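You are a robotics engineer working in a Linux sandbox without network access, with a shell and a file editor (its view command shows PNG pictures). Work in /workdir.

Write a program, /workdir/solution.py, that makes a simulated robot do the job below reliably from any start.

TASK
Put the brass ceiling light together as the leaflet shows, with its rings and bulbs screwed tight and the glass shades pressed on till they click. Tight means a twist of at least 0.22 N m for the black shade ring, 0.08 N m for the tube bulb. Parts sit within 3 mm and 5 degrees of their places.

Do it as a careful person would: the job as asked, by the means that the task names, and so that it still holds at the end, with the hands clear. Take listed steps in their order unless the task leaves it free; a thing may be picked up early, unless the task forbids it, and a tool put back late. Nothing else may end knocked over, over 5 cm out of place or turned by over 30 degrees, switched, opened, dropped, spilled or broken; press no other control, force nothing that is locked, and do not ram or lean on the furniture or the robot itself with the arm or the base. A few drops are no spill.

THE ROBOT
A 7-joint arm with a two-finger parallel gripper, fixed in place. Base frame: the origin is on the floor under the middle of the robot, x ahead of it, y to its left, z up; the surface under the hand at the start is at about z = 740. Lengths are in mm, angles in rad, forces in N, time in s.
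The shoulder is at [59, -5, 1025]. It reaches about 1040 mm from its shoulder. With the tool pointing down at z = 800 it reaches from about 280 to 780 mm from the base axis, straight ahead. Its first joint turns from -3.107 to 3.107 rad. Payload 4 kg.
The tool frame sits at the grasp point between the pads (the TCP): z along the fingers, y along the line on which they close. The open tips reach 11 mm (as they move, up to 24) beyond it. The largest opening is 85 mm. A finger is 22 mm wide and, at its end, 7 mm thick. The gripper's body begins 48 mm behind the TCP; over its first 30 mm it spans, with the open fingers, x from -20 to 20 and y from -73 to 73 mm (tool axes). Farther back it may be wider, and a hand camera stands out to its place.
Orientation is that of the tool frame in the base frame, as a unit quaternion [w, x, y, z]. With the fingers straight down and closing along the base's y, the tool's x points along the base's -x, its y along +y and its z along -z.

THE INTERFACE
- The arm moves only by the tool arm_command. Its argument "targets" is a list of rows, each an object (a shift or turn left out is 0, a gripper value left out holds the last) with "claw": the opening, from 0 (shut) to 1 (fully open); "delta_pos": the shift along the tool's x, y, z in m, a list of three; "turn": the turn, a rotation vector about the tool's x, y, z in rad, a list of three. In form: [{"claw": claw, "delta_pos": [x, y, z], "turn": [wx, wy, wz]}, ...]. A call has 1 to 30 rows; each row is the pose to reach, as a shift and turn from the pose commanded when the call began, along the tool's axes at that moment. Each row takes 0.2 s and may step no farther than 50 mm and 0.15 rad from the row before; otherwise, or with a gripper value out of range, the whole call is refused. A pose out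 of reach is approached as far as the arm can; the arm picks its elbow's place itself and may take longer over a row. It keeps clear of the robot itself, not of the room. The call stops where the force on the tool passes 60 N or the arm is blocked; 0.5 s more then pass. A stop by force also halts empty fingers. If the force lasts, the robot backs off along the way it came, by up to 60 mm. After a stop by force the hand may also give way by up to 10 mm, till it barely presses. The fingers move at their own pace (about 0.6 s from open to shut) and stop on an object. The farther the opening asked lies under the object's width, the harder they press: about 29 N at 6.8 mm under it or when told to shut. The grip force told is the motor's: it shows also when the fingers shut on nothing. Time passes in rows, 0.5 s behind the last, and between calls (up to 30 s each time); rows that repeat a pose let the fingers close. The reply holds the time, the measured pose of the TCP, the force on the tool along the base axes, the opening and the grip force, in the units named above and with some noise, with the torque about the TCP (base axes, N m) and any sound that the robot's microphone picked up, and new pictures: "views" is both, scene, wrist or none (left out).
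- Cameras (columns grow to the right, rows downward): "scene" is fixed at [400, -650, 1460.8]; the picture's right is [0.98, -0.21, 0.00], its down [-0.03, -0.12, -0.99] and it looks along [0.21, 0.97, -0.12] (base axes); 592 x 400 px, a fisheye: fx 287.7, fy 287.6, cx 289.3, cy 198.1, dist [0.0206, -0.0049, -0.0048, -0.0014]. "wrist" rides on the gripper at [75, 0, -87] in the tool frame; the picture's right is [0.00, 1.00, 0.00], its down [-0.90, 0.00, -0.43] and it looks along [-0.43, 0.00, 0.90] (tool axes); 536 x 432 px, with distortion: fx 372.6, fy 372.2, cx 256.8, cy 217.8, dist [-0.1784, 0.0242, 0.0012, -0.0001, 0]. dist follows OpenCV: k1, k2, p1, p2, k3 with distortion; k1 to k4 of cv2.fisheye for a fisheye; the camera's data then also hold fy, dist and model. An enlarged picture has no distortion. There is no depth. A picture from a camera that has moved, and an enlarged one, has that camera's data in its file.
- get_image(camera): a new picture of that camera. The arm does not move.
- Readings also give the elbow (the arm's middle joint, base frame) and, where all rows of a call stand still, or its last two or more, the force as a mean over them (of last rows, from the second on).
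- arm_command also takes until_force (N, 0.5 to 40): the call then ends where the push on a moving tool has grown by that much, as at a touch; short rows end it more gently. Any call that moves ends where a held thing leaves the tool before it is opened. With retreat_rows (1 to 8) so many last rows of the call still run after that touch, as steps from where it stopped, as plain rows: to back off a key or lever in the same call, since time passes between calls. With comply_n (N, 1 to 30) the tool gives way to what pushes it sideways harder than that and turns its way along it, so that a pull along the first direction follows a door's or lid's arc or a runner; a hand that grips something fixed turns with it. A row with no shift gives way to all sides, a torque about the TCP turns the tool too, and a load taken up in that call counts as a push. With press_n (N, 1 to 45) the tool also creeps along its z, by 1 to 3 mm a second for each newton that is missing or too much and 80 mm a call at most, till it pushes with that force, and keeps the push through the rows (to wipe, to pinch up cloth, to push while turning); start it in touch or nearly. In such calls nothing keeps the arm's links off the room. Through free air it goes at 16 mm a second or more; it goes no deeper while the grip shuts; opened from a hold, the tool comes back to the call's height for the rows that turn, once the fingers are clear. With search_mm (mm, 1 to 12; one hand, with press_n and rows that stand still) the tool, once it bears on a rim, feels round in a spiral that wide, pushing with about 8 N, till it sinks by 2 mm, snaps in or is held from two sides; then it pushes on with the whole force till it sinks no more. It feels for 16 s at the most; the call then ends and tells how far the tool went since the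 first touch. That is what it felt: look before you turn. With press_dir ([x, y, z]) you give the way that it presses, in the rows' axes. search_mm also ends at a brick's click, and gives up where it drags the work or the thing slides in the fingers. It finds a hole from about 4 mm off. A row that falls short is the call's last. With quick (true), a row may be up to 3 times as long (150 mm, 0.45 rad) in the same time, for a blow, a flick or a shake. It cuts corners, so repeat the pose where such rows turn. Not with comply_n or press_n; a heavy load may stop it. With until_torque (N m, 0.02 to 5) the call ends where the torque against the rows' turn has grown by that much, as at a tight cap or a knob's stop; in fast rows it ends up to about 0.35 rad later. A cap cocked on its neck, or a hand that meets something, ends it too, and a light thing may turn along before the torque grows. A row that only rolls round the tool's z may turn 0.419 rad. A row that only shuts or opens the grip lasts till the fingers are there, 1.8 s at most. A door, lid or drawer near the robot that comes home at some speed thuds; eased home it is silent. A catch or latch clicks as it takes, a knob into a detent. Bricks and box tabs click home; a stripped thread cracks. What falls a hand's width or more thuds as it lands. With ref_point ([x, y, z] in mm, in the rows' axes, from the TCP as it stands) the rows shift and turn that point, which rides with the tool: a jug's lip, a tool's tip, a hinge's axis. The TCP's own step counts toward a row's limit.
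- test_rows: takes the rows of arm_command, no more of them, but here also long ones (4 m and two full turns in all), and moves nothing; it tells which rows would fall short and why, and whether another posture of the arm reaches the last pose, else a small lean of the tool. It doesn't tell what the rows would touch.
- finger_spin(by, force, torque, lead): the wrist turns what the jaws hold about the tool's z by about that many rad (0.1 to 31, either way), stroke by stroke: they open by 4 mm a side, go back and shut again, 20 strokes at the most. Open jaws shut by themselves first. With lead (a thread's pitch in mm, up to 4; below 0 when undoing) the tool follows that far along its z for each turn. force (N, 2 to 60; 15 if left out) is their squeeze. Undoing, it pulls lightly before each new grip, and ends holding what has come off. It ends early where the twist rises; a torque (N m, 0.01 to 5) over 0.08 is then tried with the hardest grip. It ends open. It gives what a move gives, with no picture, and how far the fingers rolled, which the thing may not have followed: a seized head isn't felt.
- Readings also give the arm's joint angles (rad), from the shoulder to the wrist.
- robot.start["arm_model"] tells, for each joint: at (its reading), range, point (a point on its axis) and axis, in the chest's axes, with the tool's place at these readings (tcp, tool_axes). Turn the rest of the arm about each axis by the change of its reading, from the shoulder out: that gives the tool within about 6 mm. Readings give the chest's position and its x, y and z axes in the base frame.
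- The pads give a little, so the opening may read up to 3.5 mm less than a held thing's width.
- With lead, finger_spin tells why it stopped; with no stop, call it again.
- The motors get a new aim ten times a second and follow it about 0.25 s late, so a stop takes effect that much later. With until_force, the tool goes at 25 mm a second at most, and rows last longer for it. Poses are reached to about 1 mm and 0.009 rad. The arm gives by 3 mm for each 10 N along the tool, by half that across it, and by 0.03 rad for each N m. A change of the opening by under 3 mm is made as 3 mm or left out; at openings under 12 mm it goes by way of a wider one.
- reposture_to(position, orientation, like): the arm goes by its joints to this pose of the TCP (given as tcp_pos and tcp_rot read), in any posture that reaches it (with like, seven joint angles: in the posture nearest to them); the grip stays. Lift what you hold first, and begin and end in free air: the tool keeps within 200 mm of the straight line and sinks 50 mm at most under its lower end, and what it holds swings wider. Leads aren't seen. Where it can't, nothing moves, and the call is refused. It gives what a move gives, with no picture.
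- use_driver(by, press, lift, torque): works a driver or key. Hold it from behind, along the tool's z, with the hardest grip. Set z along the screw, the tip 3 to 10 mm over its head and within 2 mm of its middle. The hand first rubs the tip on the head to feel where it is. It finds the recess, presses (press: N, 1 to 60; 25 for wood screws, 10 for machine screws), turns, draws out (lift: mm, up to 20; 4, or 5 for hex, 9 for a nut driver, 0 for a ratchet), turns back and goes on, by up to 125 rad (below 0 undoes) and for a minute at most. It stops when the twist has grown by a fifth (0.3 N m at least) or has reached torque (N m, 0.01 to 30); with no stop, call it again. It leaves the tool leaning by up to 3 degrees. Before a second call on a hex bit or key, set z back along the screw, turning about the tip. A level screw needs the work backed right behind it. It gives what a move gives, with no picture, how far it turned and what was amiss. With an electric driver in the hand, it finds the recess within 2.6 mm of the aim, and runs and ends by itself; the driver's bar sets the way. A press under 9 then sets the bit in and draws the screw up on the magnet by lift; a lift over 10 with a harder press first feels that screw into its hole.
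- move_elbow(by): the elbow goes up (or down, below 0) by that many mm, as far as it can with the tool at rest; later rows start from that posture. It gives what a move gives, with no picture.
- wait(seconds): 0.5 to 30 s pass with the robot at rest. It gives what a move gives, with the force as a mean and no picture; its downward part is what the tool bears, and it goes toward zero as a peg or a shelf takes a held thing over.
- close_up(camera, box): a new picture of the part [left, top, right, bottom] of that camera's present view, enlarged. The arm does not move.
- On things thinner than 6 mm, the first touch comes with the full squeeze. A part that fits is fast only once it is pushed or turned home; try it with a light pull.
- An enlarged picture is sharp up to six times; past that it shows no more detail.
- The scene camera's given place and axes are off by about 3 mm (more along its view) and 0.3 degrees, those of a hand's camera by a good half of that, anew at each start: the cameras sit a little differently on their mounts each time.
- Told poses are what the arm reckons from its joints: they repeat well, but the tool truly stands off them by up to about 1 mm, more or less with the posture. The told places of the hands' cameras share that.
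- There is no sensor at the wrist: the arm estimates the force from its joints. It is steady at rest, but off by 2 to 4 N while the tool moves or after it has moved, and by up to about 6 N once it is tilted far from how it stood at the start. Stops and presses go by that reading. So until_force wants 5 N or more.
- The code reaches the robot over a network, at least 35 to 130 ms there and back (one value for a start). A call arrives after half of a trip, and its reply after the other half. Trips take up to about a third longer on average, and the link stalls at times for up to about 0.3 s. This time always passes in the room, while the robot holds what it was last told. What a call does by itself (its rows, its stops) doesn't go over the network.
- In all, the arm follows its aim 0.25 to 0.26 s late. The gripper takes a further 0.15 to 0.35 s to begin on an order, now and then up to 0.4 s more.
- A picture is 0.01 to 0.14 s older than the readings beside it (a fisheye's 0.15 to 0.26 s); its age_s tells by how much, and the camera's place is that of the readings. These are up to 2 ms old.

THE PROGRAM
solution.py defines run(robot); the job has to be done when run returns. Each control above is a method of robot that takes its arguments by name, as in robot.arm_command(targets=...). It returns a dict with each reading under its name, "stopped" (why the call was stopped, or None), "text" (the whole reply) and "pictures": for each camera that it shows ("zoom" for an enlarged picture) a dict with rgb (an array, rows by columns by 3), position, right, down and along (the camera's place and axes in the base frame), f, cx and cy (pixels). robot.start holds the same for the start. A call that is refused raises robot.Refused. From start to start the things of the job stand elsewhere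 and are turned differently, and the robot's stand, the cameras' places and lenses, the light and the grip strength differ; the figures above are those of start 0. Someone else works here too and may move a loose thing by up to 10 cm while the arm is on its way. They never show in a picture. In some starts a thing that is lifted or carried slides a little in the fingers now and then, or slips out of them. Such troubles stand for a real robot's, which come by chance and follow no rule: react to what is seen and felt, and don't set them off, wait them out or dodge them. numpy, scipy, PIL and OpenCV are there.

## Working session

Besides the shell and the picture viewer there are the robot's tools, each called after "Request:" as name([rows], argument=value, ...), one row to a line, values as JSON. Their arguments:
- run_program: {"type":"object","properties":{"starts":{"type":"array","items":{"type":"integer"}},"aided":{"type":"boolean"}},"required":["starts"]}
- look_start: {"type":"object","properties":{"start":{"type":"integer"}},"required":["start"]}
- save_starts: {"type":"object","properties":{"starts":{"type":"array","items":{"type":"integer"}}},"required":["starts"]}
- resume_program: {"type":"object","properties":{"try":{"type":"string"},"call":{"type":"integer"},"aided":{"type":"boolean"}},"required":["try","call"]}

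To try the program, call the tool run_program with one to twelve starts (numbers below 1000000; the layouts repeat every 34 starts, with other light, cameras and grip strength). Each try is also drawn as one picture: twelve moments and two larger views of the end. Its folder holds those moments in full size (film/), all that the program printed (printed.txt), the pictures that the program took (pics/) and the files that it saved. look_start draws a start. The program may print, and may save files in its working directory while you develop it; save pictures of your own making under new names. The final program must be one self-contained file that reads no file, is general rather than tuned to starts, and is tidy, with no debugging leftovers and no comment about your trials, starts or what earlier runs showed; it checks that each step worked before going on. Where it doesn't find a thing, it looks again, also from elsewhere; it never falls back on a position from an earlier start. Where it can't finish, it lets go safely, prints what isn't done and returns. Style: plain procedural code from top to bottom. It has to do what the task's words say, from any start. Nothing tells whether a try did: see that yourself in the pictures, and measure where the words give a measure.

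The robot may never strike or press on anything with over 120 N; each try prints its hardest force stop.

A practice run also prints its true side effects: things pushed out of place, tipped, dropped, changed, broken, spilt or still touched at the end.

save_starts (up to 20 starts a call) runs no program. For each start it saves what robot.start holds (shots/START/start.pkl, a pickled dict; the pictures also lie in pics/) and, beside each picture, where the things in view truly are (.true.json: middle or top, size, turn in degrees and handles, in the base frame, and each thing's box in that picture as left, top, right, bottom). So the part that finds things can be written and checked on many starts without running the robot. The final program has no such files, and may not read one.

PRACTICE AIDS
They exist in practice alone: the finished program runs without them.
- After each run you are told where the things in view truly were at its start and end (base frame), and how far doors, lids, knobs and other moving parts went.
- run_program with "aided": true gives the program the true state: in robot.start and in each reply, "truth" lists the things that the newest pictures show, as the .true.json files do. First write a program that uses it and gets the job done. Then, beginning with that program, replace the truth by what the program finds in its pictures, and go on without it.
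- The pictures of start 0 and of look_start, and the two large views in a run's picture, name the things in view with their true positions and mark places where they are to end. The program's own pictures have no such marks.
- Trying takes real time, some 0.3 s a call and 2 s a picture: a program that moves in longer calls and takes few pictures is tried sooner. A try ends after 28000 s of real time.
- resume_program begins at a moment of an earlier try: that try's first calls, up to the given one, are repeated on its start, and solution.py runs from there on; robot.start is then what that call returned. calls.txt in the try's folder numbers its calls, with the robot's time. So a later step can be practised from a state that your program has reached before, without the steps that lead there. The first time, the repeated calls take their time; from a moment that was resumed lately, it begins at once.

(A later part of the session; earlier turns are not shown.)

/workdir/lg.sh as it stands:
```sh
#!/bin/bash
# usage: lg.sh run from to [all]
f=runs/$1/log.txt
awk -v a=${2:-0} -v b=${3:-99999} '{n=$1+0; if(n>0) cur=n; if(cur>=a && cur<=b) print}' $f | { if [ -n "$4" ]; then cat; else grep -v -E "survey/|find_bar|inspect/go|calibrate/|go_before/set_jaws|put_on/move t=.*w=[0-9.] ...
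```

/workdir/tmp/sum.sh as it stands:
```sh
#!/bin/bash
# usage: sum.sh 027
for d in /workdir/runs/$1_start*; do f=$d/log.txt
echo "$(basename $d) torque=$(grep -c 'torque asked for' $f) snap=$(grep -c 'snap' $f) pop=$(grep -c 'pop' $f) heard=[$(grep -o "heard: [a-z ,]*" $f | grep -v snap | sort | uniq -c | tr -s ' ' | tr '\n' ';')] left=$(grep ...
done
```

Request:
run_program(starts=[439,437,412,436,415,428,438,432,431,434,427,408])

```text
start 439: the program ran to its end; ended at 1518 s after 441 calls; force stops 0; side effects: none; picture: runs/031_start439/film.png
truly, at the start (base frame, mm): brass light bar middle [365.0, 569.0, 779.0], turned -176.0 degrees; brass shade gallery middle [598.0, 672.0, 747.0], turned 8.0 degrees; brass shade gallery middle [380.0, 347.0, 747.0], turned 105.0 degrees; brass shade gallery middle [280.0, 302.0, 747.0], turned -49.0 degrees; black shade ring middle [205.0, 395.0, 746.0], turned 78.0 degrees; tube bulb middle [387.0, 449.0, 752.0], turned 81.0 degrees; green glass shade middle [1.0, 713.0, 769.0], turned -27.0 degrees; black shade ring middle [617.0, 317.0, 746.0], turned 45.0 degrees; tube bulb middle [-21.0, 623.0, 752.0], turned 66.0 degrees; green glass shade middle [517.0, 473.0, 769.0], turned 58.0 degrees; black shade ring middle [521.0, 325.0, 746.0], turned 170.0 degrees; tube bulb middle [-50.0, 500.0, 752.0], turned 178.0 degrees; green glass shade middle [297.0, 413.0, 769.0], turned 4.0 degrees
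truly, at the end (base frame, mm): brass light bar middle [364.0, 570.0, 779.0], turned -177.0 degrees; brass shade gallery middle [479.0, 577.0, 787.0], turned 45.0 degrees; brass shade gallery middle [249.0, 564.0, 787.0], turned 114.0 degrees; brass shade gallery middle [364.0, 570.0, 787.0], turned -52.0 degrees; black shade ring middle [479.0, 577.0, 801.0], turned -28.0 degrees; tube bulb middle [479.0, 577.0, 841.0], turned -106.0 degrees; green glass shade middle [249.0, 563.0, 849.0], turned -77.0 degrees; black shade ring middle [364.0, 570.0, 801.0], turned 60.0 degrees; tube bulb middle [249.0, 563.0, 841.0], turned -46.0 degrees; green glass shade middle [479.0, 577.0, 849.0], turned -76.0 degrees; black shade ring middle [249.0, 563.0, 801.0], turned -142.0 degrees; tube bulb middle [364.0, 570.0, 841.0], turned -84.0 degrees; green glass shade middle [364.0, 570.0, 849.0], turned -86.0 degrees; ceiling light leaflet middle [323.0, 746.0, 873.0], turned -1.0 degrees; bulb rack middle [85.0, 510.0, 753.0], turned 0.0 degrees
The ceiling light is put together.

start 437: the program ran to its end; ended at 1416 s after 425 calls; force stops 0; side effects: none; picture: runs/031_start437/film.png
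truly, at the start (base frame, mm): brass light bar middle [515.0, 44.0, 779.0], turned -89.0 degrees; brass shade gallery middle [365.0, -140.0, 747.0], turned 60.0 degrees; brass shade gallery middle [411.0, 91.0, 747.0], turned -124.0 degrees; brass shade gallery middle [367.0, 329.0, 747.0], turned -164.0 degrees; black shade ring middle [338.0, 247.0, 746.0], turned 171.0 degrees; tube bulb middle [401.0, 194.0, 752.0], turned -100.0 degrees; green glass shade middle [637.0, 185.0, 769.0], turned -16.0 degrees; black shade ring middle [632.0, -67.0, 746.0], turned -102.0 degrees; tube bulb middle [325.0, 113.0, 752.0], turned -92.0 degrees; green glass shade middle [318.0, -15.0, 769.0], turned -10.0 degrees; black shade ring middle [616.0, 75.0, 746.0], turned -33.0 degrees; tube bulb middle [446.0, 408.0, 752.0], turned 162.0 degrees; green glass shade middle [580.0, -231.0, 769.0], turned -122.0 degrees; bulb rack middle [560.0, 315.0, 753.0], turned -90.0 degrees
truly, at the end (base frame, mm): brass light bar middle [515.0, 47.0, 779.0], turned -89.0 degrees; brass shade gallery middle [516.0, -67.0, 787.0], turned 104.0 degrees; brass shade gallery middle [515.0, 163.0, 787.0], turned -78.0 degrees; brass shade gallery middle [515.0, 48.0, 787.0], turned -150.0 degrees; black shade ring middle [514.0, 162.0, 801.0], turned 117.0 degrees; tube bulb middle [515.0, 47.0, 841.0], turned 140.0 degrees; green glass shade middle [515.0, 47.0, 849.0], turned 158.0 degrees; black shade ring middle [515.0, 47.0, 801.0], turned -89.0 degrees; tube bulb middle [517.0, -68.0, 841.0], turned -105.0 degrees; green glass shade middle [514.0, 162.0, 849.0], turned 151.0 degrees; black shade ring middle [517.0, -68.0, 801.0], turned 0.0 degrees; tube bulb middle [514.0, 162.0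, 841.0], turned 121.0 degrees; green glass shade middle [517.0, -68.0, 849.0], turned -110.0 degrees; ceiling light leaflet middle [817.0, -24.0, 873.0], turned -90.0 degrees; bulb rack middle [560.0, 315.0, 753.0], turned -90.0 degrees
The ceiling light is put together.

start 412: the program ran to its end; ended at 1875 s after 589 calls; force stops 0; side effects: none; picture: runs/031_start412/film.png
truly, at the start (base frame, mm): brass light bar middle [419.0, 345.0, 779.0], turned -47.0 degrees; brass shade gallery middle [320.0, 116.0, 747.0], turned -65.0 degrees; brass shade gallery middle [491.0, 419.0, 747.0], turned 85.0 degrees; brass shade gallery middle [169.0, 365.0, 747.0], turned -174.0 degrees; black shade ring middle [191.0, 267.0, 746.0], turned 125.0 degrees; tube bulb middle [337.0, 311.0, 752.0], turned -72.0 degrees; green glass shade middle [276.0, 674.0, 769.0], turned -38.0 degrees; black shade ring middle [438.0, 122.0, 746.0], turned 179.0 degrees; tube bulb middle [272.0, 260.0, 752.0], turned 36.0 degrees; green glass shade middle [590.0, 91.0, 769.0], turned 17.0 degrees; black shade ring middle [391.0, 204.0, 746.0], turned 16.0 degrees; tube bulb middle [100.0, 461.0, 752.0], turned 152.0 degrees; green glass shade middle [680.0, 165.0, 769.0], turned -119.0 degrees; bulb rack middle [279.0, 513.0, 753.0], turned -45.0 degrees
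truly, at the end (base frame, mm): brass light bar middle [418.0, 345.0, 779.0], turned -47.0 degrees; brass shade gallery middle [497.0, 261.0, 787.0], turned -24.0 degrees; brass shade gallery middle [339.0, 429.0, 787.0], turned 72.0 degrees; brass shade gallery middle [417.0, 345.0, 787.0], turned 129.0 degrees; black shade ring middle [339.0, 429.0, 801.0], turned 83.0 degrees; tube bulb middle [339.0, 429.0, 841.0], turned -158.0 degrees; green glass shade middle [497.0, 261.0, 849.0], turned -94.0 degrees; black shade ring middle [497.0, 261.0, 801.0], turned -166.0 degrees; tube bulb middle [497.0, 261.0, 841.0], turned -85.0 degrees; green glass shade middle [418.0, 345.0, 849.0], turned -80.0 degrees; black shade ring middle [418.0, 345.0, 801.0], turned 6.0 degrees; tube bulb middle [418.0, 345.0, 841.0], turned -85.0 degrees; green glass shade middle [339.0, 429.0, 849.0], turned 146.0 degrees; ceiling light leaflet middle [628.0, 518.0, 873.0], turned -45.0 degrees; bulb rack middle [279.0, 513.0, 753.0], turned -45.0 degrees
The ceiling light is put together.

start 436: the program ran to its end; ended at 1450 s after 413 calls; force stops 0; side effects: none; picture: runs/031_start436/film.png
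truly, at the start (base frame, mm): brass light bar middle [514.0, 305.0, 779.0], turned -44.0 degrees; brass shade gallery middle [629.0, 353.0, 747.0], turned -1.0 degrees; brass shade gallery middle [316.0, 242.0, 747.0], turned 130.0 degrees; brass shade gallery middle [159.0, 412.0, 747.0], turned -96.0 degrees; black shade ring middle [476.0, 473.0, 746.0], turned -10.0 degrees; tube bulb middle [263.0, 574.0, 752.0], turned 99.0 degrees; green glass shade middle [396.0, 696.0, 769.0], turned -18.0 degrees; black shade ring middle [450.0, 221.0, 746.0], turned -44.0 degrees; tube bulb middle [331.0, 360.0, 752.0], turned -72.0 degrees; green glass shade middle [721.0, 181.0, 769.0], turned -72.0 degrees; black shade ring middle [269.0, 304.0, 746.0], turned -46.0 degrees; tube bulb middle [206.0, 492.0, 752.0], turned 141.0 degrees; green glass shade middle [617.0, 68.0, 769.0], turned -15.0 degrees
truly, at the end (base frame, mm): brass light bar middle [514.0, 307.0, 779.0], turned -44.0 degrees; brass shade gallery middle [514.0, 308.0, 787.0], turned 37.0 degrees; brass shade gallery middle [430.0, 387.0, 787.0], turned 113.0 degrees; brass shade gallery middle [597.0, 228.0, 787.0], turned -163.0 degrees; black shade ring middle [431.0, 386.0, 801.0], turned -6.0 degrees; tube bulb middle [514.0, 307.0, 841.0], turned -93.0 degrees; green glass shade middle [597.0, 228.0, 849.0], turned -137.0 degrees; black shade ring middle [514.0, 307.0, 801.0], turned -54.0 degrees; tube bulb middle [431.0, 386.0, 841.0], turned -175.0 degrees; green glass shade middle [514.0, 307.0, 849.0], turned -111.0 degrees; black shade ring middle [597.0, 228.0, 801.0], turned -20.0 degrees; tube bulb middle [597.0, 228.0, 841.0], turned -114.0 degrees; green glass shade middle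 [431.0, 386.0, 849.0], turned 180.0 degrees; ceiling light leaflet middle [693.0, 529.0, 873.0], turned -49.0 degrees; bulb rack middle [350.0, 513.0, 753.0], turned -45.0 degrees
The ceiling light is put together.

start 415: the program ran to its end; ended at 1744 s after 534 calls; force stops 0; side effects: none; picture: runs/031_start415/film.png
truly, at the start (base frame, mm): brass light bar middle [506.0, 251.0, 779.0], turned -45.0 degrees; brass shade gallery middle [677.0, -2.0, 747.0], turned -99.0 degrees; brass shade gallery middle [186.0, 336.0, 747.0], turned -112.0 degrees; brass shade gallery middle [407.0, 617.0, 747.0], turned -14.0 degrees; black shade ring middle [486.0, 448.0, 746.0], turned 38.0 degrees; tube bulb middle [423.0, 153.0, 752.0], turned 103.0 degrees; green glass shade middle [344.0, 280.0, 769.0], turned 23.0 degrees; black shade ring middle [675.0, 233.0, 746.0], turned -85.0 degrees; tube bulb middle [582.0, 340.0, 752.0], turned -76.0 degrees; green glass shade middle [471.0, -19.0, 769.0], turned -106.0 degrees; black shade ring middle [529.0, 75.0, 746.0], turned 6.0 degrees; tube bulb middle [362.0, 376.0, 752.0], turned 27.0 degrees; green glass shade middle [762.0, 96.0, 769.0], turned -65.0 degrees; bulb rack middle [350.0, 442.0, 753.0], turned -45.0 degrees
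truly, at the end (base frame, mm): brass light bar middle [504.0, 253.0, 779.0], turned -45.0 degrees; brass shade gallery middle [504.0, 253.0, 787.0], turned -75.0 degrees; brass shade gallery middle [424.0, 334.0, 787.0], turned -161.0 degrees; brass shade gallery middle [585.0, 171.0, 787.0], turned -88.0 degrees; black shade ring middle [504.0, 253.0, 801.0], turned -3.0 degrees; tube bulb middle [585.0, 171.0, 841.0], turned -114.0 degrees; green glass shade middle [424.0, 335.0, 849.0], turned -129.0 degrees; black shade ring middle [424.0, 335.0, 801.0], turned -38.0 degrees; tube bulb middle [504.0, 253.0, 841.0], turned -73.0 degrees; green glass shade middle [504.0, 253.0, 849.0], turned -104.0 degrees; black shade ring middle [585.0, 171.0, 801.0], turned -20.0 degrees; tube bulb middle [424.0, 335.0, 841.0], turned -117.0 degrees; green glass shade middle [585.0, 171.0, 849.0], turned -109.0 degrees; ceiling light leaflet middle [711.0, 441.0, 873.0], turned -48.0 degrees; bulb rack middle [339.0, 470.0, 753.0], turned -45.0 degrees
The ceiling light is put together.

start 428: the program ran to its end; ended at 2013 s after 661 calls; force stops 0; side effects: none; picture: runs/031_start428/film.png
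truly, at the start (base frame, mm): brass light bar middle [635.0, 120.0, 779.0], turned -90.0 degrees; brass shade gallery middle [802.0, -205.0, 747.0], turned -171.0 degrees; brass shade gallery middle [463.0, 38.0, 747.0], turned 4.0 degrees; brass shade gallery middle [447.0, 453.0, 747.0], turned -109.0 degrees; black shade ring middle [518.0, 241.0, 746.0], turned -170.0 degrees; tube bulb middle [759.0, 224.0, 752.0], turned 113.0 degrees; green glass shade middle [683.0, 496.0, 769.0], turned -71.0 degrees; black shade ring middle [425.0, 227.0, 746.0], turned -33.0 degrees; tube bulb middle [540.0, 107.0, 752.0], turned -92.0 degrees; green glass shade middle [493.0, -60.0, 769.0], turned -98.0 degrees; black shade ring middle [499.0, -154.0, 746.0], turned -86.0 degrees; tube bulb middle [474.0, 336.0, 752.0], turned -147.0 degrees; green glass shade middle [683.0, -203.0, 769.0], turned -157.0 degrees; bulb rack middle [660.0, 365.0, 753.0], turned -90.0 degrees
truly, at the end (base frame, mm): brass light bar middle [637.0, 120.0, 779.0], turned -90.0 degrees; brass shade gallery middle [637.0, 235.0, 787.0], turned -106.0 degrees; brass shade gallery middle [637.0, 5.0, 787.0], turned 9.0 degrees; brass shade gallery middle [638.0, 120.0, 787.0], turned -88.0 degrees; black shade ring middle [637.0, 120.0, 801.0], turned 158.0 degrees; tube bulb middle [637.0, 235.0, 841.0], turned 127.0 degrees; green glass shade middle [637.0, 235.0, 849.0], turned -147.0 degrees; black shade ring middle [637.0, 5.0, 801.0], turned -111.0 degrees; tube bulb middle [637.0, 5.0, 841.0], turned -95.0 degrees; green glass shade middle [637.0, 5.0, 849.0], turned -133.0 degrees; black shade ring middle [637.0, 235.0, 801.0], turned -66.0 degrees; tube bulb middle [637.0,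 120.0, 841.0], turned 135.0 degrees; green glass shade middle [637.0, 120.0, 849.0], turned 90.0 degrees; bulb rack middle [660.0, 365.0, 753.0], turned -90.0 degrees; ceiling light leaflet middle [934.0, 225.0, 873.0], turned -96.0 degrees
The ceiling light is put together.

start 438: the program ran to its end; ended at 725 s after 315 calls; force stops 0; side effects: none; picture: runs/031_start438/film.png
truly, at the start (base frame, mm): brass light bar middle [588.0, -80.0, 779.0], turned 108.0 degrees; brass shade gallery middle [614.0, -412.0, 747.0], turned -173.0 degrees; brass shade gallery middle [429.0, -130.0, 747.0], turned -85.0 degrees; brass shade gallery middle [757.0, 193.0, 747.0], turned -160.0 degrees; black shade ring middle [387.0, -253.0, 746.0], turned 69.0 degrees; tube bulb middle [542.0, 301.0, 752.0], turned -84.0 degrees; green glass shade middle [330.0, 0.0, 769.0], turned -33.0 degrees; black shade ring middle [352.0, -158.0, 746.0], turned 159.0 degrees; tube bulb middle [469.0, 16.0, 752.0], turned 95.0 degrees; green glass shade middle [439.0, -396.0, 769.0], turned -165.0 degrees; black shade ring middle [542.0, -322.0, 746.0], turned 19.0 degrees; tube bulb middle [415.0, 162.0, 752.0], turned -126.0 degrees; green glass shade middle [638.0, -323.0, 800.0], turned -105.0 degrees
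truly, at the end (base frame, mm): brass light bar middle [589.0, -80.0, 779.0], turned 108.0 degrees; brass shade gallery middle [602.0, -246.0, 764.0], turned -101.0 degrees; brass shade gallery middle [589.0, -80.0, 787.0], turned -30.0 degrees; brass shade gallery middle [624.0, -188.0, 787.0], turned 138.0 degrees; black shade ring middle [387.0, -253.0, 746.0], turned 69.0 degrees; tube bulb middle [542.0, 301.0, 752.0], turned -84.0 degrees; green glass shade middle [330.0, 0.0, 769.0], turned -33.0 degrees; black shade ring middle [352.0, -158.0, 746.0], turned 159.0 degrees; tube bulb middle [469.0, 16.0, 752.0], turned 95.0 degrees; green glass shade middle [439.0, -396.0, 769.0], turned -165.0 degrees; black shade ring middle [542.0, -322.0, 746.0], turned 19.0 degrees; tube bulb middle [415.0, 162.0, 752.0], turned -126.0 degrees; green glass shade middle [638.0, -323.0, 800.0], turned -105.0 degrees; bulb rack middle [560.0, 165.0, 753.0], turned -90.0 degrees; blue switch module middle [733.0, 497.0, 758.0], turned -90.0 degrees; white fuse module middle [659.0, 497.0, 757.0], turned -90.0 degrees
Not done: no further gallery could be found, taken or put on. Still to mount: 1 x gallery, 3 x ring, 3 x bulb, 3 x shade.

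start 432: the program ran to its end; ended at 1475 s after 439 calls; force stops 0; side effects: none; picture: runs/031_start432/film.png
truly, at the start (base frame, mm): brass light bar middle [571.0, 9.0, 779.0], turned -92.0 degrees; brass shade gallery middle [414.0, -81.0, 747.0], turned -14.0 degrees; brass shade gallery middle [388.0, -219.0, 747.0], turned -165.0 degrees; brass shade gallery middle [393.0, 68.0, 747.0], turned -140.0 degrees; black shade ring middle [687.0, -25.0, 746.0], turned -95.0 degrees; tube bulb middle [580.0, 216.0, 752.0], turned -165.0 degrees; green glass shade middle [609.0, 385.0, 769.0], turned -66.0 degrees; black shade ring middle [740.0, 44.0, 746.0], turned 36.0 degrees; tube bulb middle [430.0, 294.0, 752.0], turned -128.0 degrees; green glass shade middle [719.0, -121.0, 769.0], turned -9.0 degrees; black shade ring middle [494.0, -307.0, 746.0], turned 161.0 degrees; tube bulb middle [725.0, 115.0, 752.0], turned -48.0 degrees; green glass shade middle [681.0, -256.0, 769.0], turned 66.0 degrees; bulb rack middle [610.0, 265.0, 753.0], turned -90.0 degrees
truly, at the end (base frame, mm): brass light bar middle [569.0, 9.0, 779.0], turned -92.0 degrees; brass shade gallery middle [564.0, -106.0, 787.0], turned 25.0 degrees; brass shade gallery middle [568.0, 10.0, 787.0], turned -132.0 degrees; brass shade gallery middle [573.0, 125.0, 787.0], turned -126.0 degrees; black shade ring middle [564.0, -106.0, 801.0], turned -126.0 degrees; tube bulb middle [564.0, -106.0, 841.0], turned -136.0 degrees; green glass shade middle [574.0, 124.0, 849.0], turned -125.0 degrees; black shade ring middle [574.0, 124.0, 801.0], turned 88.0 degrees; tube bulb middle [574.0, 124.0, 841.0], turned 114.0 degrees; green glass shade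 middle [569.0, 9.0, 849.0], turned -130.0 degrees; black shade ring middle [569.0, 9.0, 801.0], turned 167.0 degrees; tube bulb middle [569.0, 9.0, 841.0], turned 136.0 degrees; green glass shade middle [564.0, -106.0, 849.0], turned -112.0 degrees; bulb rack middle [610.0, 295.0, 753.0], turned -90.0 degrees; ceiling light leaflet middle [903.0, 71.0, 873.0], turned -84.0 degrees
The ceiling light is put together.

start 431: the program ran to its end; ended at 1603 s after 487 calls; force stops 0; side effects: none; picture: runs/031_start431/film.png
truly, at the start (base frame, mm): brass light bar middle [516.0, 109.0, 779.0], turned -85.0 degrees; brass shade gallery middle [407.0, -119.0, 747.0], turned 4.0 degrees; brass shade gallery middle [671.0, 46.0, 747.0], turned -167.0 degrees; brass shade gallery middle [372.0, 434.0, 747.0], turned 67.0 degrees; black shade ring middle [338.0, 316.0, 746.0], turned -98.0 degrees; tube bulb middle [633.0, 176.0, 752.0], turned -8.0 degrees; green glass shade middle [545.0, 487.0, 769.0], turned -101.0 degrees; black shade ring middle [412.0, 93.0, 746.0], turned -158.0 degrees; tube bulb middle [738.0, 361.0, 752.0], turned -21.0 degrees; green glass shade middle [602.0, -199.0, 769.0], turned -162.0 degrees; black shade ring middle [422.0, 159.0, 746.0], turned 4.0 degrees; tube bulb middle [390.0, 217.0, 752.0], turned 32.0 degrees; green glass shade middle [649.0, -68.0, 769.0], turned 128.0 degrees
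truly, at the end (base frame, mm): brass light bar middle [514.0, 109.0, 779.0], turned -85.0 degrees; brass shade gallery middle [524.0, -5.0, 787.0], turned 53.0 degrees; brass shade gallery middle [514.0, 110.0, 787.0], turned -156.0 degrees; brass shade gallery middle [503.0, 224.0, 787.0], turned 14.0 degrees; black shade ring middle [504.0, 224.0, 801.0], turned -136.0 degrees; tube bulb middle [504.0, 224.0, 841.0], turned 136.0 degrees; green glass shade middle [514.0, 109.0, 849.0], turned 149.0 degrees; black shade ring middle [514.0, 109.0, 801.0], turned 149.0 degrees; tube bulb middle [525.0, -5.0, 841.0], turned -96.0 degrees; green glass shade middle [504.0, 224.0, 849.0], turned 163.0 degrees; black shade ring middle [525.0, -5.0, 801.0], turned -47.0 degrees; tube bulb middle [514.0, 109.0, 841.0], turned 159.0 degrees; green glass shade middle [525.0, -5.0, 849.0], turned -83.0 degrees; bulb rack middle [560.0, 365.0, 753.0], turned -90.0 degrees; ceiling light leaflet middle [850.0, 85.0, 873.0], turned -92.0 degrees
The ceiling light is put together.

start 434: the program ran to its end; ended at 1382 s after 386 calls; force stops 0; side effects: none; picture: runs/031_start434/film.png
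truly, at the start (base frame, mm): brass light bar middle [509.0, -57.0, 779.0], turned -93.0 degrees; brass shade gallery middle [507.0, -318.0, 747.0], turned 33.0 degrees; brass shade gallery middle [670.0, -153.0, 747.0], turned -137.0 degrees; brass shade gallery middle [381.0, 306.0, 747.0], turned -137.0 degrees; black shade ring middle [398.0, 99.0, 746.0], turned -106.0 degrees; tube bulb middle [707.0, 279.0, 752.0], turned 9.0 degrees; green glass shade middle [395.0, 200.0, 769.0], turned 105.0 degrees; black shade ring middle [336.0, -245.0, 746.0], turned 163.0 degrees; tube bulb middle [369.0, -56.0, 752.0], turned -36.0 degrees; green glass shade middle [353.0, -324.0, 769.0], turned 83.0 degrees; black shade ring middle [604.0, 95.0, 746.0], turned -167.0 degrees; tube bulb middle [483.0, 345.0, 752.0], turned -164.0 degrees; green glass shade middle [397.0, -198.0, 769.0], turned 7.0 degrees; bulb rack middle [560.0, 215.0, 753.0], turned -90.0 degrees
truly, at the end (base frame, mm): brass light bar middle [508.0, -56.0, 779.0], turned -93.0 degrees; brass shade gallery middle [514.0, 59.0, 787.0], turned 110.0 degrees; brass shade gallery middle [508.0, -56.0, 787.0], turned -102.0 degrees; brass shade gallery middle [501.0, -172.0, 787.0], turned 154.0 degrees; black shade ring middle [508.0, -56.0, 801.0], turned -143.0 degrees; tube bulb middle [508.0, -56.0, 841.0], turned 126.0 degrees; green glass shade middle [515.0, 58.0, 849.0], turned 100.0 degrees; black shade ring middle [502.0, -171.0, 801.0], turned 173.0 degrees; tube bulb middle [502.0, -171.0, 841.0], turned -104.0 degrees; green glass shade middle [508.0, -56.0, 849.0], turned 124.0 degrees; black shade ring middle [515.0, 58.0, 801.0], turned -133.0 degrees; tube bulb middle [515.0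, 58.0, 841.0], turned 100.0 degrees; green glass shade middle [502.0, -171.0, 849.0], turned -150.0 degrees; ceiling light leaflet middle [857.0, 7.0, 873.0], turned -96.0 degrees; bulb rack middle [560.0, 215.0, 753.0], turned -90.0 degrees
The ceiling light is put together.

start 427: the program ran to its end; ended at 2558 s after 955 calls; force stops 1, the hardest at 60 N; side effects: none; picture: runs/031_start427/film.png
truly, at the start (base frame, mm): brass light bar middle [505.0, 205.0, 779.0], turned -95.0 degrees; brass shade gallery middle [614.0, 60.0, 747.0], turned 20.0 degrees; brass shade gallery middle [326.0, 200.0, 747.0], turned -178.0 degrees; brass shade gallery middle [321.0, 445.0, 747.0], turned -119.0 degrees; black shade ring middle [625.0, 296.0, 746.0], turned 38.0 degrees; tube bulb middle [621.0, 372.0, 752.0], turned 156.0 degrees; green glass shade middle [441.0, 593.0, 769.0], turned -70.0 degrees; black shade ring middle [382.0, 329.0, 746.0], turned 150.0 degrees; tube bulb middle [401.0, 527.0, 752.0], turned -175.0 degrees; green glass shade middle [489.0, -95.0, 769.0], turned 136.0 degrees; black shade ring middle [397.0, 26.0, 746.0], turned -180.0 degrees; tube bulb middle [740.0, 535.0, 752.0], turned -134.0 degrees; green glass shade middle [721.0, -80.0, 769.0], turned 129.0 degrees; bulb rack middle [560.0, 465.0, 753.0], turned -90.0 degrees; ceiling light leaflet middle [850.0, 263.0, 873.0], turned -94.0 degrees
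truly, at the end (base frame, mm): brass light bar middle [502.0, 204.0, 779.0], turned -96.0 degrees; brass shade gallery middle [514.0, 319.0, 787.0], turned 68.0 degrees; brass shade gallery middle [490.0, 89.0, 787.0], turned -154.0 degrees; brass shade gallery middle [502.0, 204.0, 787.0], turned -174.0 degrees; black shade ring middle [502.0, 204.0, 801.0], turned -70.0 degrees; tube bulb middle [502.0, 204.0, 841.0], turned 159.0 degrees; green glass shade middle [502.0, 204.0, 849.0], turned 116.0 degrees; black shade ring middle [513.0, 318.0, 801.0], turned -165.0 degrees; tube bulb middle [491.0, 89.0, 841.0], turned 127.0 degrees; green glass shade middle [491.0, 89.0, 849.0], turned -89.0 degrees; black shade ring middle [491.0, 89.0, 801.0], turned -137.0 degrees; tube bulb middle [513.0, 318.0, 841.0], turned 160.0 degrees; green glass shade middle [513.0, 318.0, 849.0], turned 129.0 degrees; bulb rack middle [560.0, 465.0, 753.0], turned -90.0 degrees; ceiling light leaflet middle [850.0, 263.0, 873.0], turned -94.0 degrees
The ceiling light is put together.

start 408: the program ran to its end; ended at 1667 s after 500 calls; force stops 0; side effects: none; picture: runs/031_start408/film.png
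truly, at the start (base frame, mm): brass light bar middle [605.0, -97.0, 779.0], turned 57.0 degrees; brass shade gallery middle [524.0, -335.0, 747.0], turned -99.0 degrees; brass shade gallery middle [428.0, -126.0, 747.0], turned 96.0 degrees; brass shade gallery middle [584.0, 303.0, 747.0], turned 107.0 degrees; black shade ring middle [422.0, -16.0, 746.0], turned -119.0 degrees; tube bulb middle [502.0, 113.0, 752.0], turned -13.0 degrees; green glass shade middle [433.0, 220.0, 769.0], turned -131.0 degrees; black shade ring middle [396.0, 92.0, 746.0], turned -129.0 degrees; tube bulb middle [721.0, 117.0, 753.0], turned -52.0 degrees; green glass shade middle [379.0, -325.0, 769.0], turned -39.0 degrees; black shade ring middle [392.0, -207.0, 746.0], turned -127.0 degrees; tube bulb middle [783.0, 209.0, 752.0], turned 164.0 degrees; green glass shade middle [774.0, -364.0, 769.0], turned -45.0 degrees; bulb rack middle [610.0, 165.0, 753.0], turned -90.0 degrees; cable grommet middle [635.0, 497.0, 747.0], turned -90.0 degrees; white fuse module middle [709.0, 497.0, 757.0], turned -90.0 degrees
truly, at the end (base frame, mm): brass light bar middle [607.0, -97.0, 779.0], turned 57.0 degrees; brass shade gallery middle [607.0, -98.0, 787.0], turned -84.0 degrees; brass shade gallery middle [544.0, -194.0, 787.0], turned 132.0 degrees; brass shade gallery middle [671.0, -2.0, 787.0], turned 106.0 degrees; black shade ring middle [607.0, -97.0, 801.0], turned -94.0 degrees; tube bulb middle [607.0, -97.0, 841.0], turned 100.0 degrees; green glass shade middle [607.0, -97.0, 849.0], turned 122.0 degrees; black shade ring middle [670.0, -1.0, 801.0], turned -149.0 degrees; tube bulb middle [670.0, -1.0, 841.0], turned 29.0 degrees; green glass shade middle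 [670.0, -1.0, 849.0], turned 131.0 degrees; black shade ring middle [544.0, -194.0, 801.0], turned -106.0 degrees; tube bulb middle [544.0, -194.0, 841.0], turned 173.0 degrees; green glass shade middle [544.0, -194.0, 849.0], turned -114.0 degrees; ceiling light leaflet middle [901.0, -59.0, 873.0], turned -92.0 degrees; bulb rack middle [610.0, 165.0, 753.0], turned -90.0 degrees
The ceiling light is put together.
```

```bash
cd /workdir; tmp/sum.sh 031; grep -c "OTHER POSTURE" runs/031*/log.txt | tr '\n' ' '; W=170 ./lg.sh 031_start438 36 330 | grep -v "check_bar\|sweep t=[0-9]* p=[^]]*\] F=[^]]*\] w=[0-9.]* *$\| R *$" | head -60
```

```text
031_start408 torque=6 snap=3 pop=0 heard=[] left=0 refused=0 surveys=1 takeoff=3 laydown=1 probes=0 cpu 68.384220484
031_start412 torque=6 snap=3 pop=0 heard=[] left=1 refused=2 surveys=4 takeoff=2 laydown=2 probes=0 cpu 128.81208487
031_start415 torque=6 snap=3 pop=0 heard=[] left=0 refused=0 surveys=2 takeoff=3 laydown=1 probes=0 cpu 78.92015729799999
031_start427 torque=6 snap=3 pop=0 heard=[] left=2 refused=1 surveys=8 takeoff=3 laydown=5 probes=46 cpu 264.399128926
031_start428 torque=6 snap=3 pop=0 heard=[] left=3 refused=0 surveys=5 takeoff=3 laydown=1 probes=0 cpu 114.520457547
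031_start431 torque=6 snap=3 pop=0 heard=[] left=0 refused=0 surveys=1 takeoff=3 laydown=0 probes=0 cpu 64.47181195799999
031_start432 torque=6 snap=3 pop=0 heard=[] left=0 refused=0 surveys=2 takeoff=1 laydown=0 probes=1 cpu 73.070855708
031_start434 torque=6 snap=3 pop=0 heard=[] left=0 refused=1 surveys=1 takeoff=0 laydown=0 probes=0 cpu 59.057992696999996
031_start436 torque=6 snap=3 pop=0 heard=[] left=0 refused=0 surveys=1 takeoff=1 laydown=0 probes=0 cpu 60.506897388
031_start437 torque=6 snap=3 pop=0 heard=[] left=0 refused=0 surveys=1 takeoff=1 laydown=0 probes=4 cpu 63.432977550000004
031_start438 torque=0 snap=0 pop=0 heard=[ 1 heard: thud;] left=1 refused=0 surveys=8 takeoff=0 laydown=0 probes=0 cpu 234.518753042
031_start439 torque=6 snap=3 pop=0 heard=[] left=0 refused=1 surveys=1 takeoff=1 laydown=0 probes=0 cpu 59.138521755
runs/031_start408/log.txt:0 runs/031_start412/log.txt:0 runs/031_start415/log.txt:0 runs/031_start427/log.txt:0 runs/031_start428/log.txt:0 runs/031_start431/log.txt:0 runs/031_start432/log.txt:0 runs/031_start434/log.txt:0 runs/031_start436/log.txt:0 runs/031_start437/log.txt:0 runs/031_start438/log.txt:0 runs/031_start439/log.txt:0  37 pick/look t=95 p=[431.9, -128.9, 861.2] F=[-0.8, 0.0, -1.6] w=78.1 
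 40 pick/lift/grip/move t=102 p=[429.0, -130.7, 761.0] F=[0.3, -0.5, 0.2] w=78.1 uf8 
 41 pick/lift/grip/set_jaws t=104 p=[429.1, -130.7, 761.4] F=[-0.4, -0.1, 0.0] w=57.2 
 42 pick/lift/move t=108 p=[429.1, -130.5, 841.7] F=[-0.5, -0.5, -4.1] w=57.2 uf12 
 47 put_on/move t=119 p=[589.1, -80.6, 801.5] F=[-0.3, -0.2, -0.1] w=57.2 uf7 TOUCH r23
underside gallery 40.6 (0, 0)
 48 put_on/let_go/set_jaws t=120 p=[589.1, -80.6, 801.6] F=[-0.3, 0.0, -0.1] w=74.4 
 49 put_on/let_go/move t=121 p=[589.4, -80.5, 862.3] F=[-0.4, -1.1, -2.3] w=74.4 
 51 measure_seat/inspect/look t=125 p=[546.0, -64.3, 928.8] F=[-2.2, 0.5, -1.7] w=74.4 
seat gallery 39.5 0.66 -0.04
 58 pick/look t=140 p=[615.0, -412.2, 860.7] F=[-0.7, -0.1, -1.3] w=78.3 
 61 pick/lift/grip/move t=146 p=[615.4, -411.7, 761.4] F=[1.0, -0.9, 0.2] w=78.3 uf8 
 62 pick/lift/grip/set_jaws t=148 p=[615.2, -412.2, 761.5] F=[-0.3, -0.5, -0.3] w=56.3 
 63 pick/lift/move t=152 p=[615.5, -412.3, 841.7] F=[0.3, 1.4, -2.9] w=56.3 uf12 
 65 go/travel/sweep t=156 p=[642.1, -204.2, 921.5] F=[0.0, 0.0, -1.2] w=0.0 STOP stopped in row 10: the held thing left the tool; the commanded pose is now the measured o
 93 find_fallen/measure_seat/inspect/look t=228 p=[638.9, -199.7, 937.6] F=[0.0, -0.9, -0.6] w=85.1 
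seat gallery 38.0 0.38 -0.2
 95 find_fallen/measure_seat/inspect/look t=230 p=[639.8, -200.9, 936.5] F=[-1.6, 0.1, -1.7] w=85.1 
seat gallery 32.6 0.35 -0.2
 98 find_fallen/measure_seat/inspect/look t=236 p=[556.0, -177.1, 919.2] F=[-0.5, 0.1, 0.9] w=85.1 
seat gallery 36.8 0.44 -0.02
 99 find_fallen/press/reach_around/set_jaws t=238 p=[556.0, -177.1, 919.2] F=[-0.4, 0.1, 0.9] w=82.5 
 101 find_fallen/press/reach_around/move t=247 p=[625.4, -189.4, 801.6] F=[-0.8, -0.1, 0.2] w=82.5 uf8 
 102 find_fallen/press/set_jaws t=249 p=[625.4, -189.8, 804.1] F=[-1.0, 0.0, 5.6] w=26.8 
 103 find_fallen/press/set_jaws t=251 p=[625.3, -189.7, 804.0] F=[0.9, -0.3, 0.2] w=85.1 
 104 find_fallen/press/move t=252 p=[626.0, -188.4, 863.7] F=[0.0, -0.3, -1.6] w=85.1 
 109 pick/look t=261 p=[743.4, 192.8, 862.7] F=[0.6, 1.0, 0.6] w=78.1 
 112 pick/lift/grip/move t=268 p=[756.9, 191.4, 762.3] F=[-0.2, -0.4, 0.0] w=78.1 uf8 
 113 pick/lift/grip/set_jaws t=270 p=[757.0, 191.4, 762.8] F=[-0.4, -0.3, -0.1] w=56.8 
 114 pick/lift/move t=274 p=[757.3, 190.9, 843.5] F=[-1.2, -1.4, -2.3] w=56.8 uf12 
 119 put_on/move t=287 p=[624.6, -188.2, 802.7] F=[-0.4, 0.4, -0.7] w=56.8 uf7 TOUCH r24
underside gallery 40.4 (0, 0)
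 120 put_on/let_go/set_jaws t=288 p=[624.6, -188.2, 802.7] F=[-0.3, 0.1, -0.7] w=74.8 
 121 put_on/let_go/move t=289 p=[620.3, -181.2, 862.3] F=[-0.3, -0.4, -1.6] w=74.8 
 123 measure_seat/inspect/look t=292 p=[643.3, -189.5, 936.1] F=[-0.2, 0.9, -1.3] w=74.8 
seat gallery 41.8 0.58 -0.15
cpu 234.518753042
```

View /workdir/runs/031_start438/film.png

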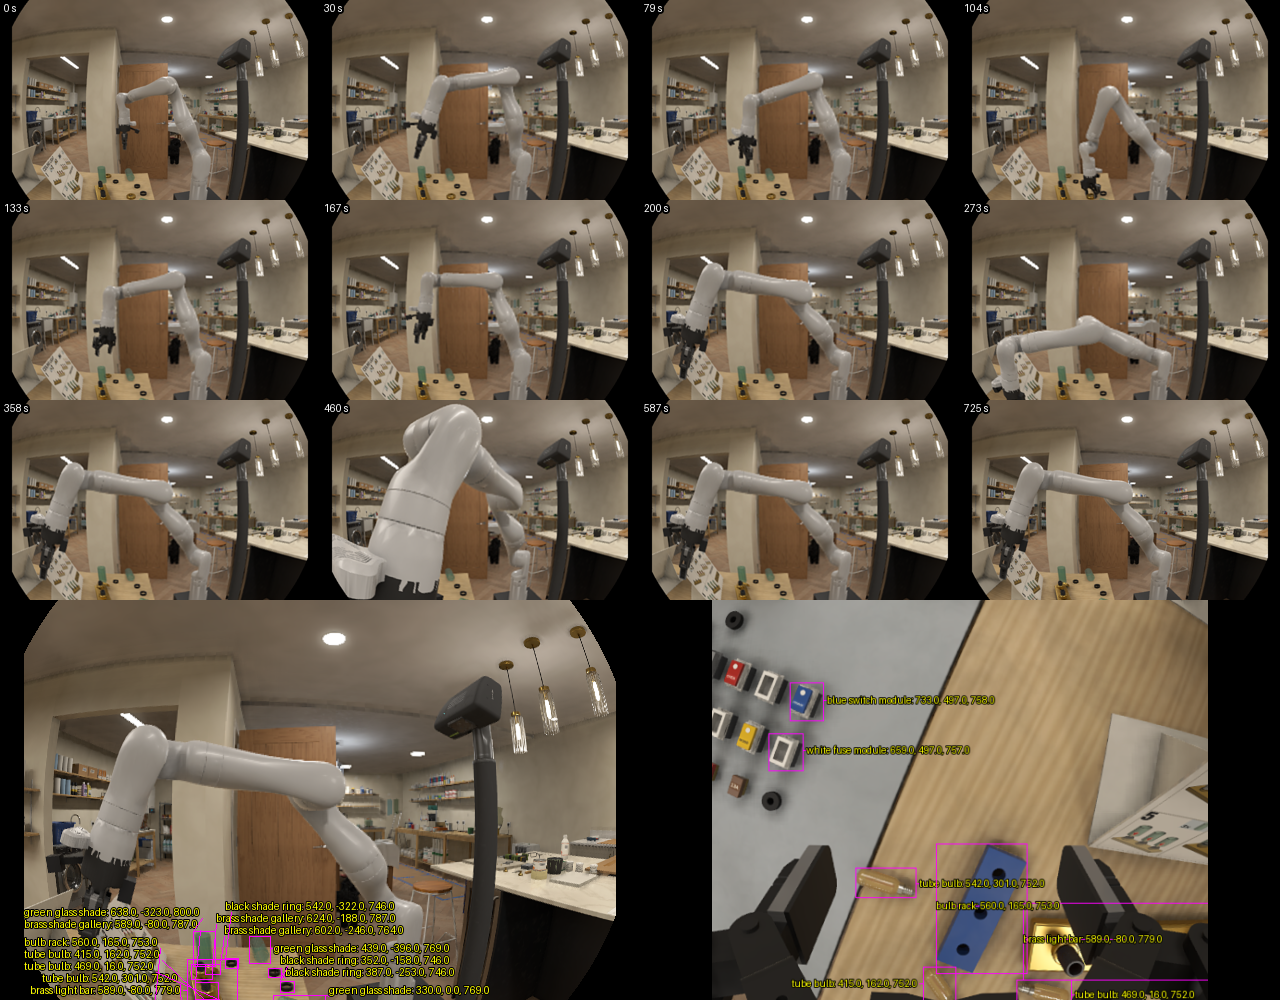

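```bash
cd /workdir; ls; cat build.sh; wc -l src/*.py
```

```text
build.sh
clean.py
dev.py
lg.sh
lib0.py
mont.py
ov.py
pics
runs
shots
solution.py
src
start0
tmp
#!/bin/bash
# usage: build.sh [main.py] ; dev build with the logging wrapper
cd /workdir
cat src/[a-y]_*.py ${1:-src/z_main.py} src/dbgw.py > solution.py
python3 -c "import ast;ast.parse(open('solution.py').read())"
  106 src/a_head.py
  274 src/b_arm.py
  305 src/d_vision.py
   10 src/dbg.py
    6 src/dbg2.py
   16 src/dbg_truth.py
   40 src/dbgw.py
  247 src/e_scene.py
  159 src/f_plan.py
  316 src/g_handle.py
   62 src/z_main.py
 1541 total
```

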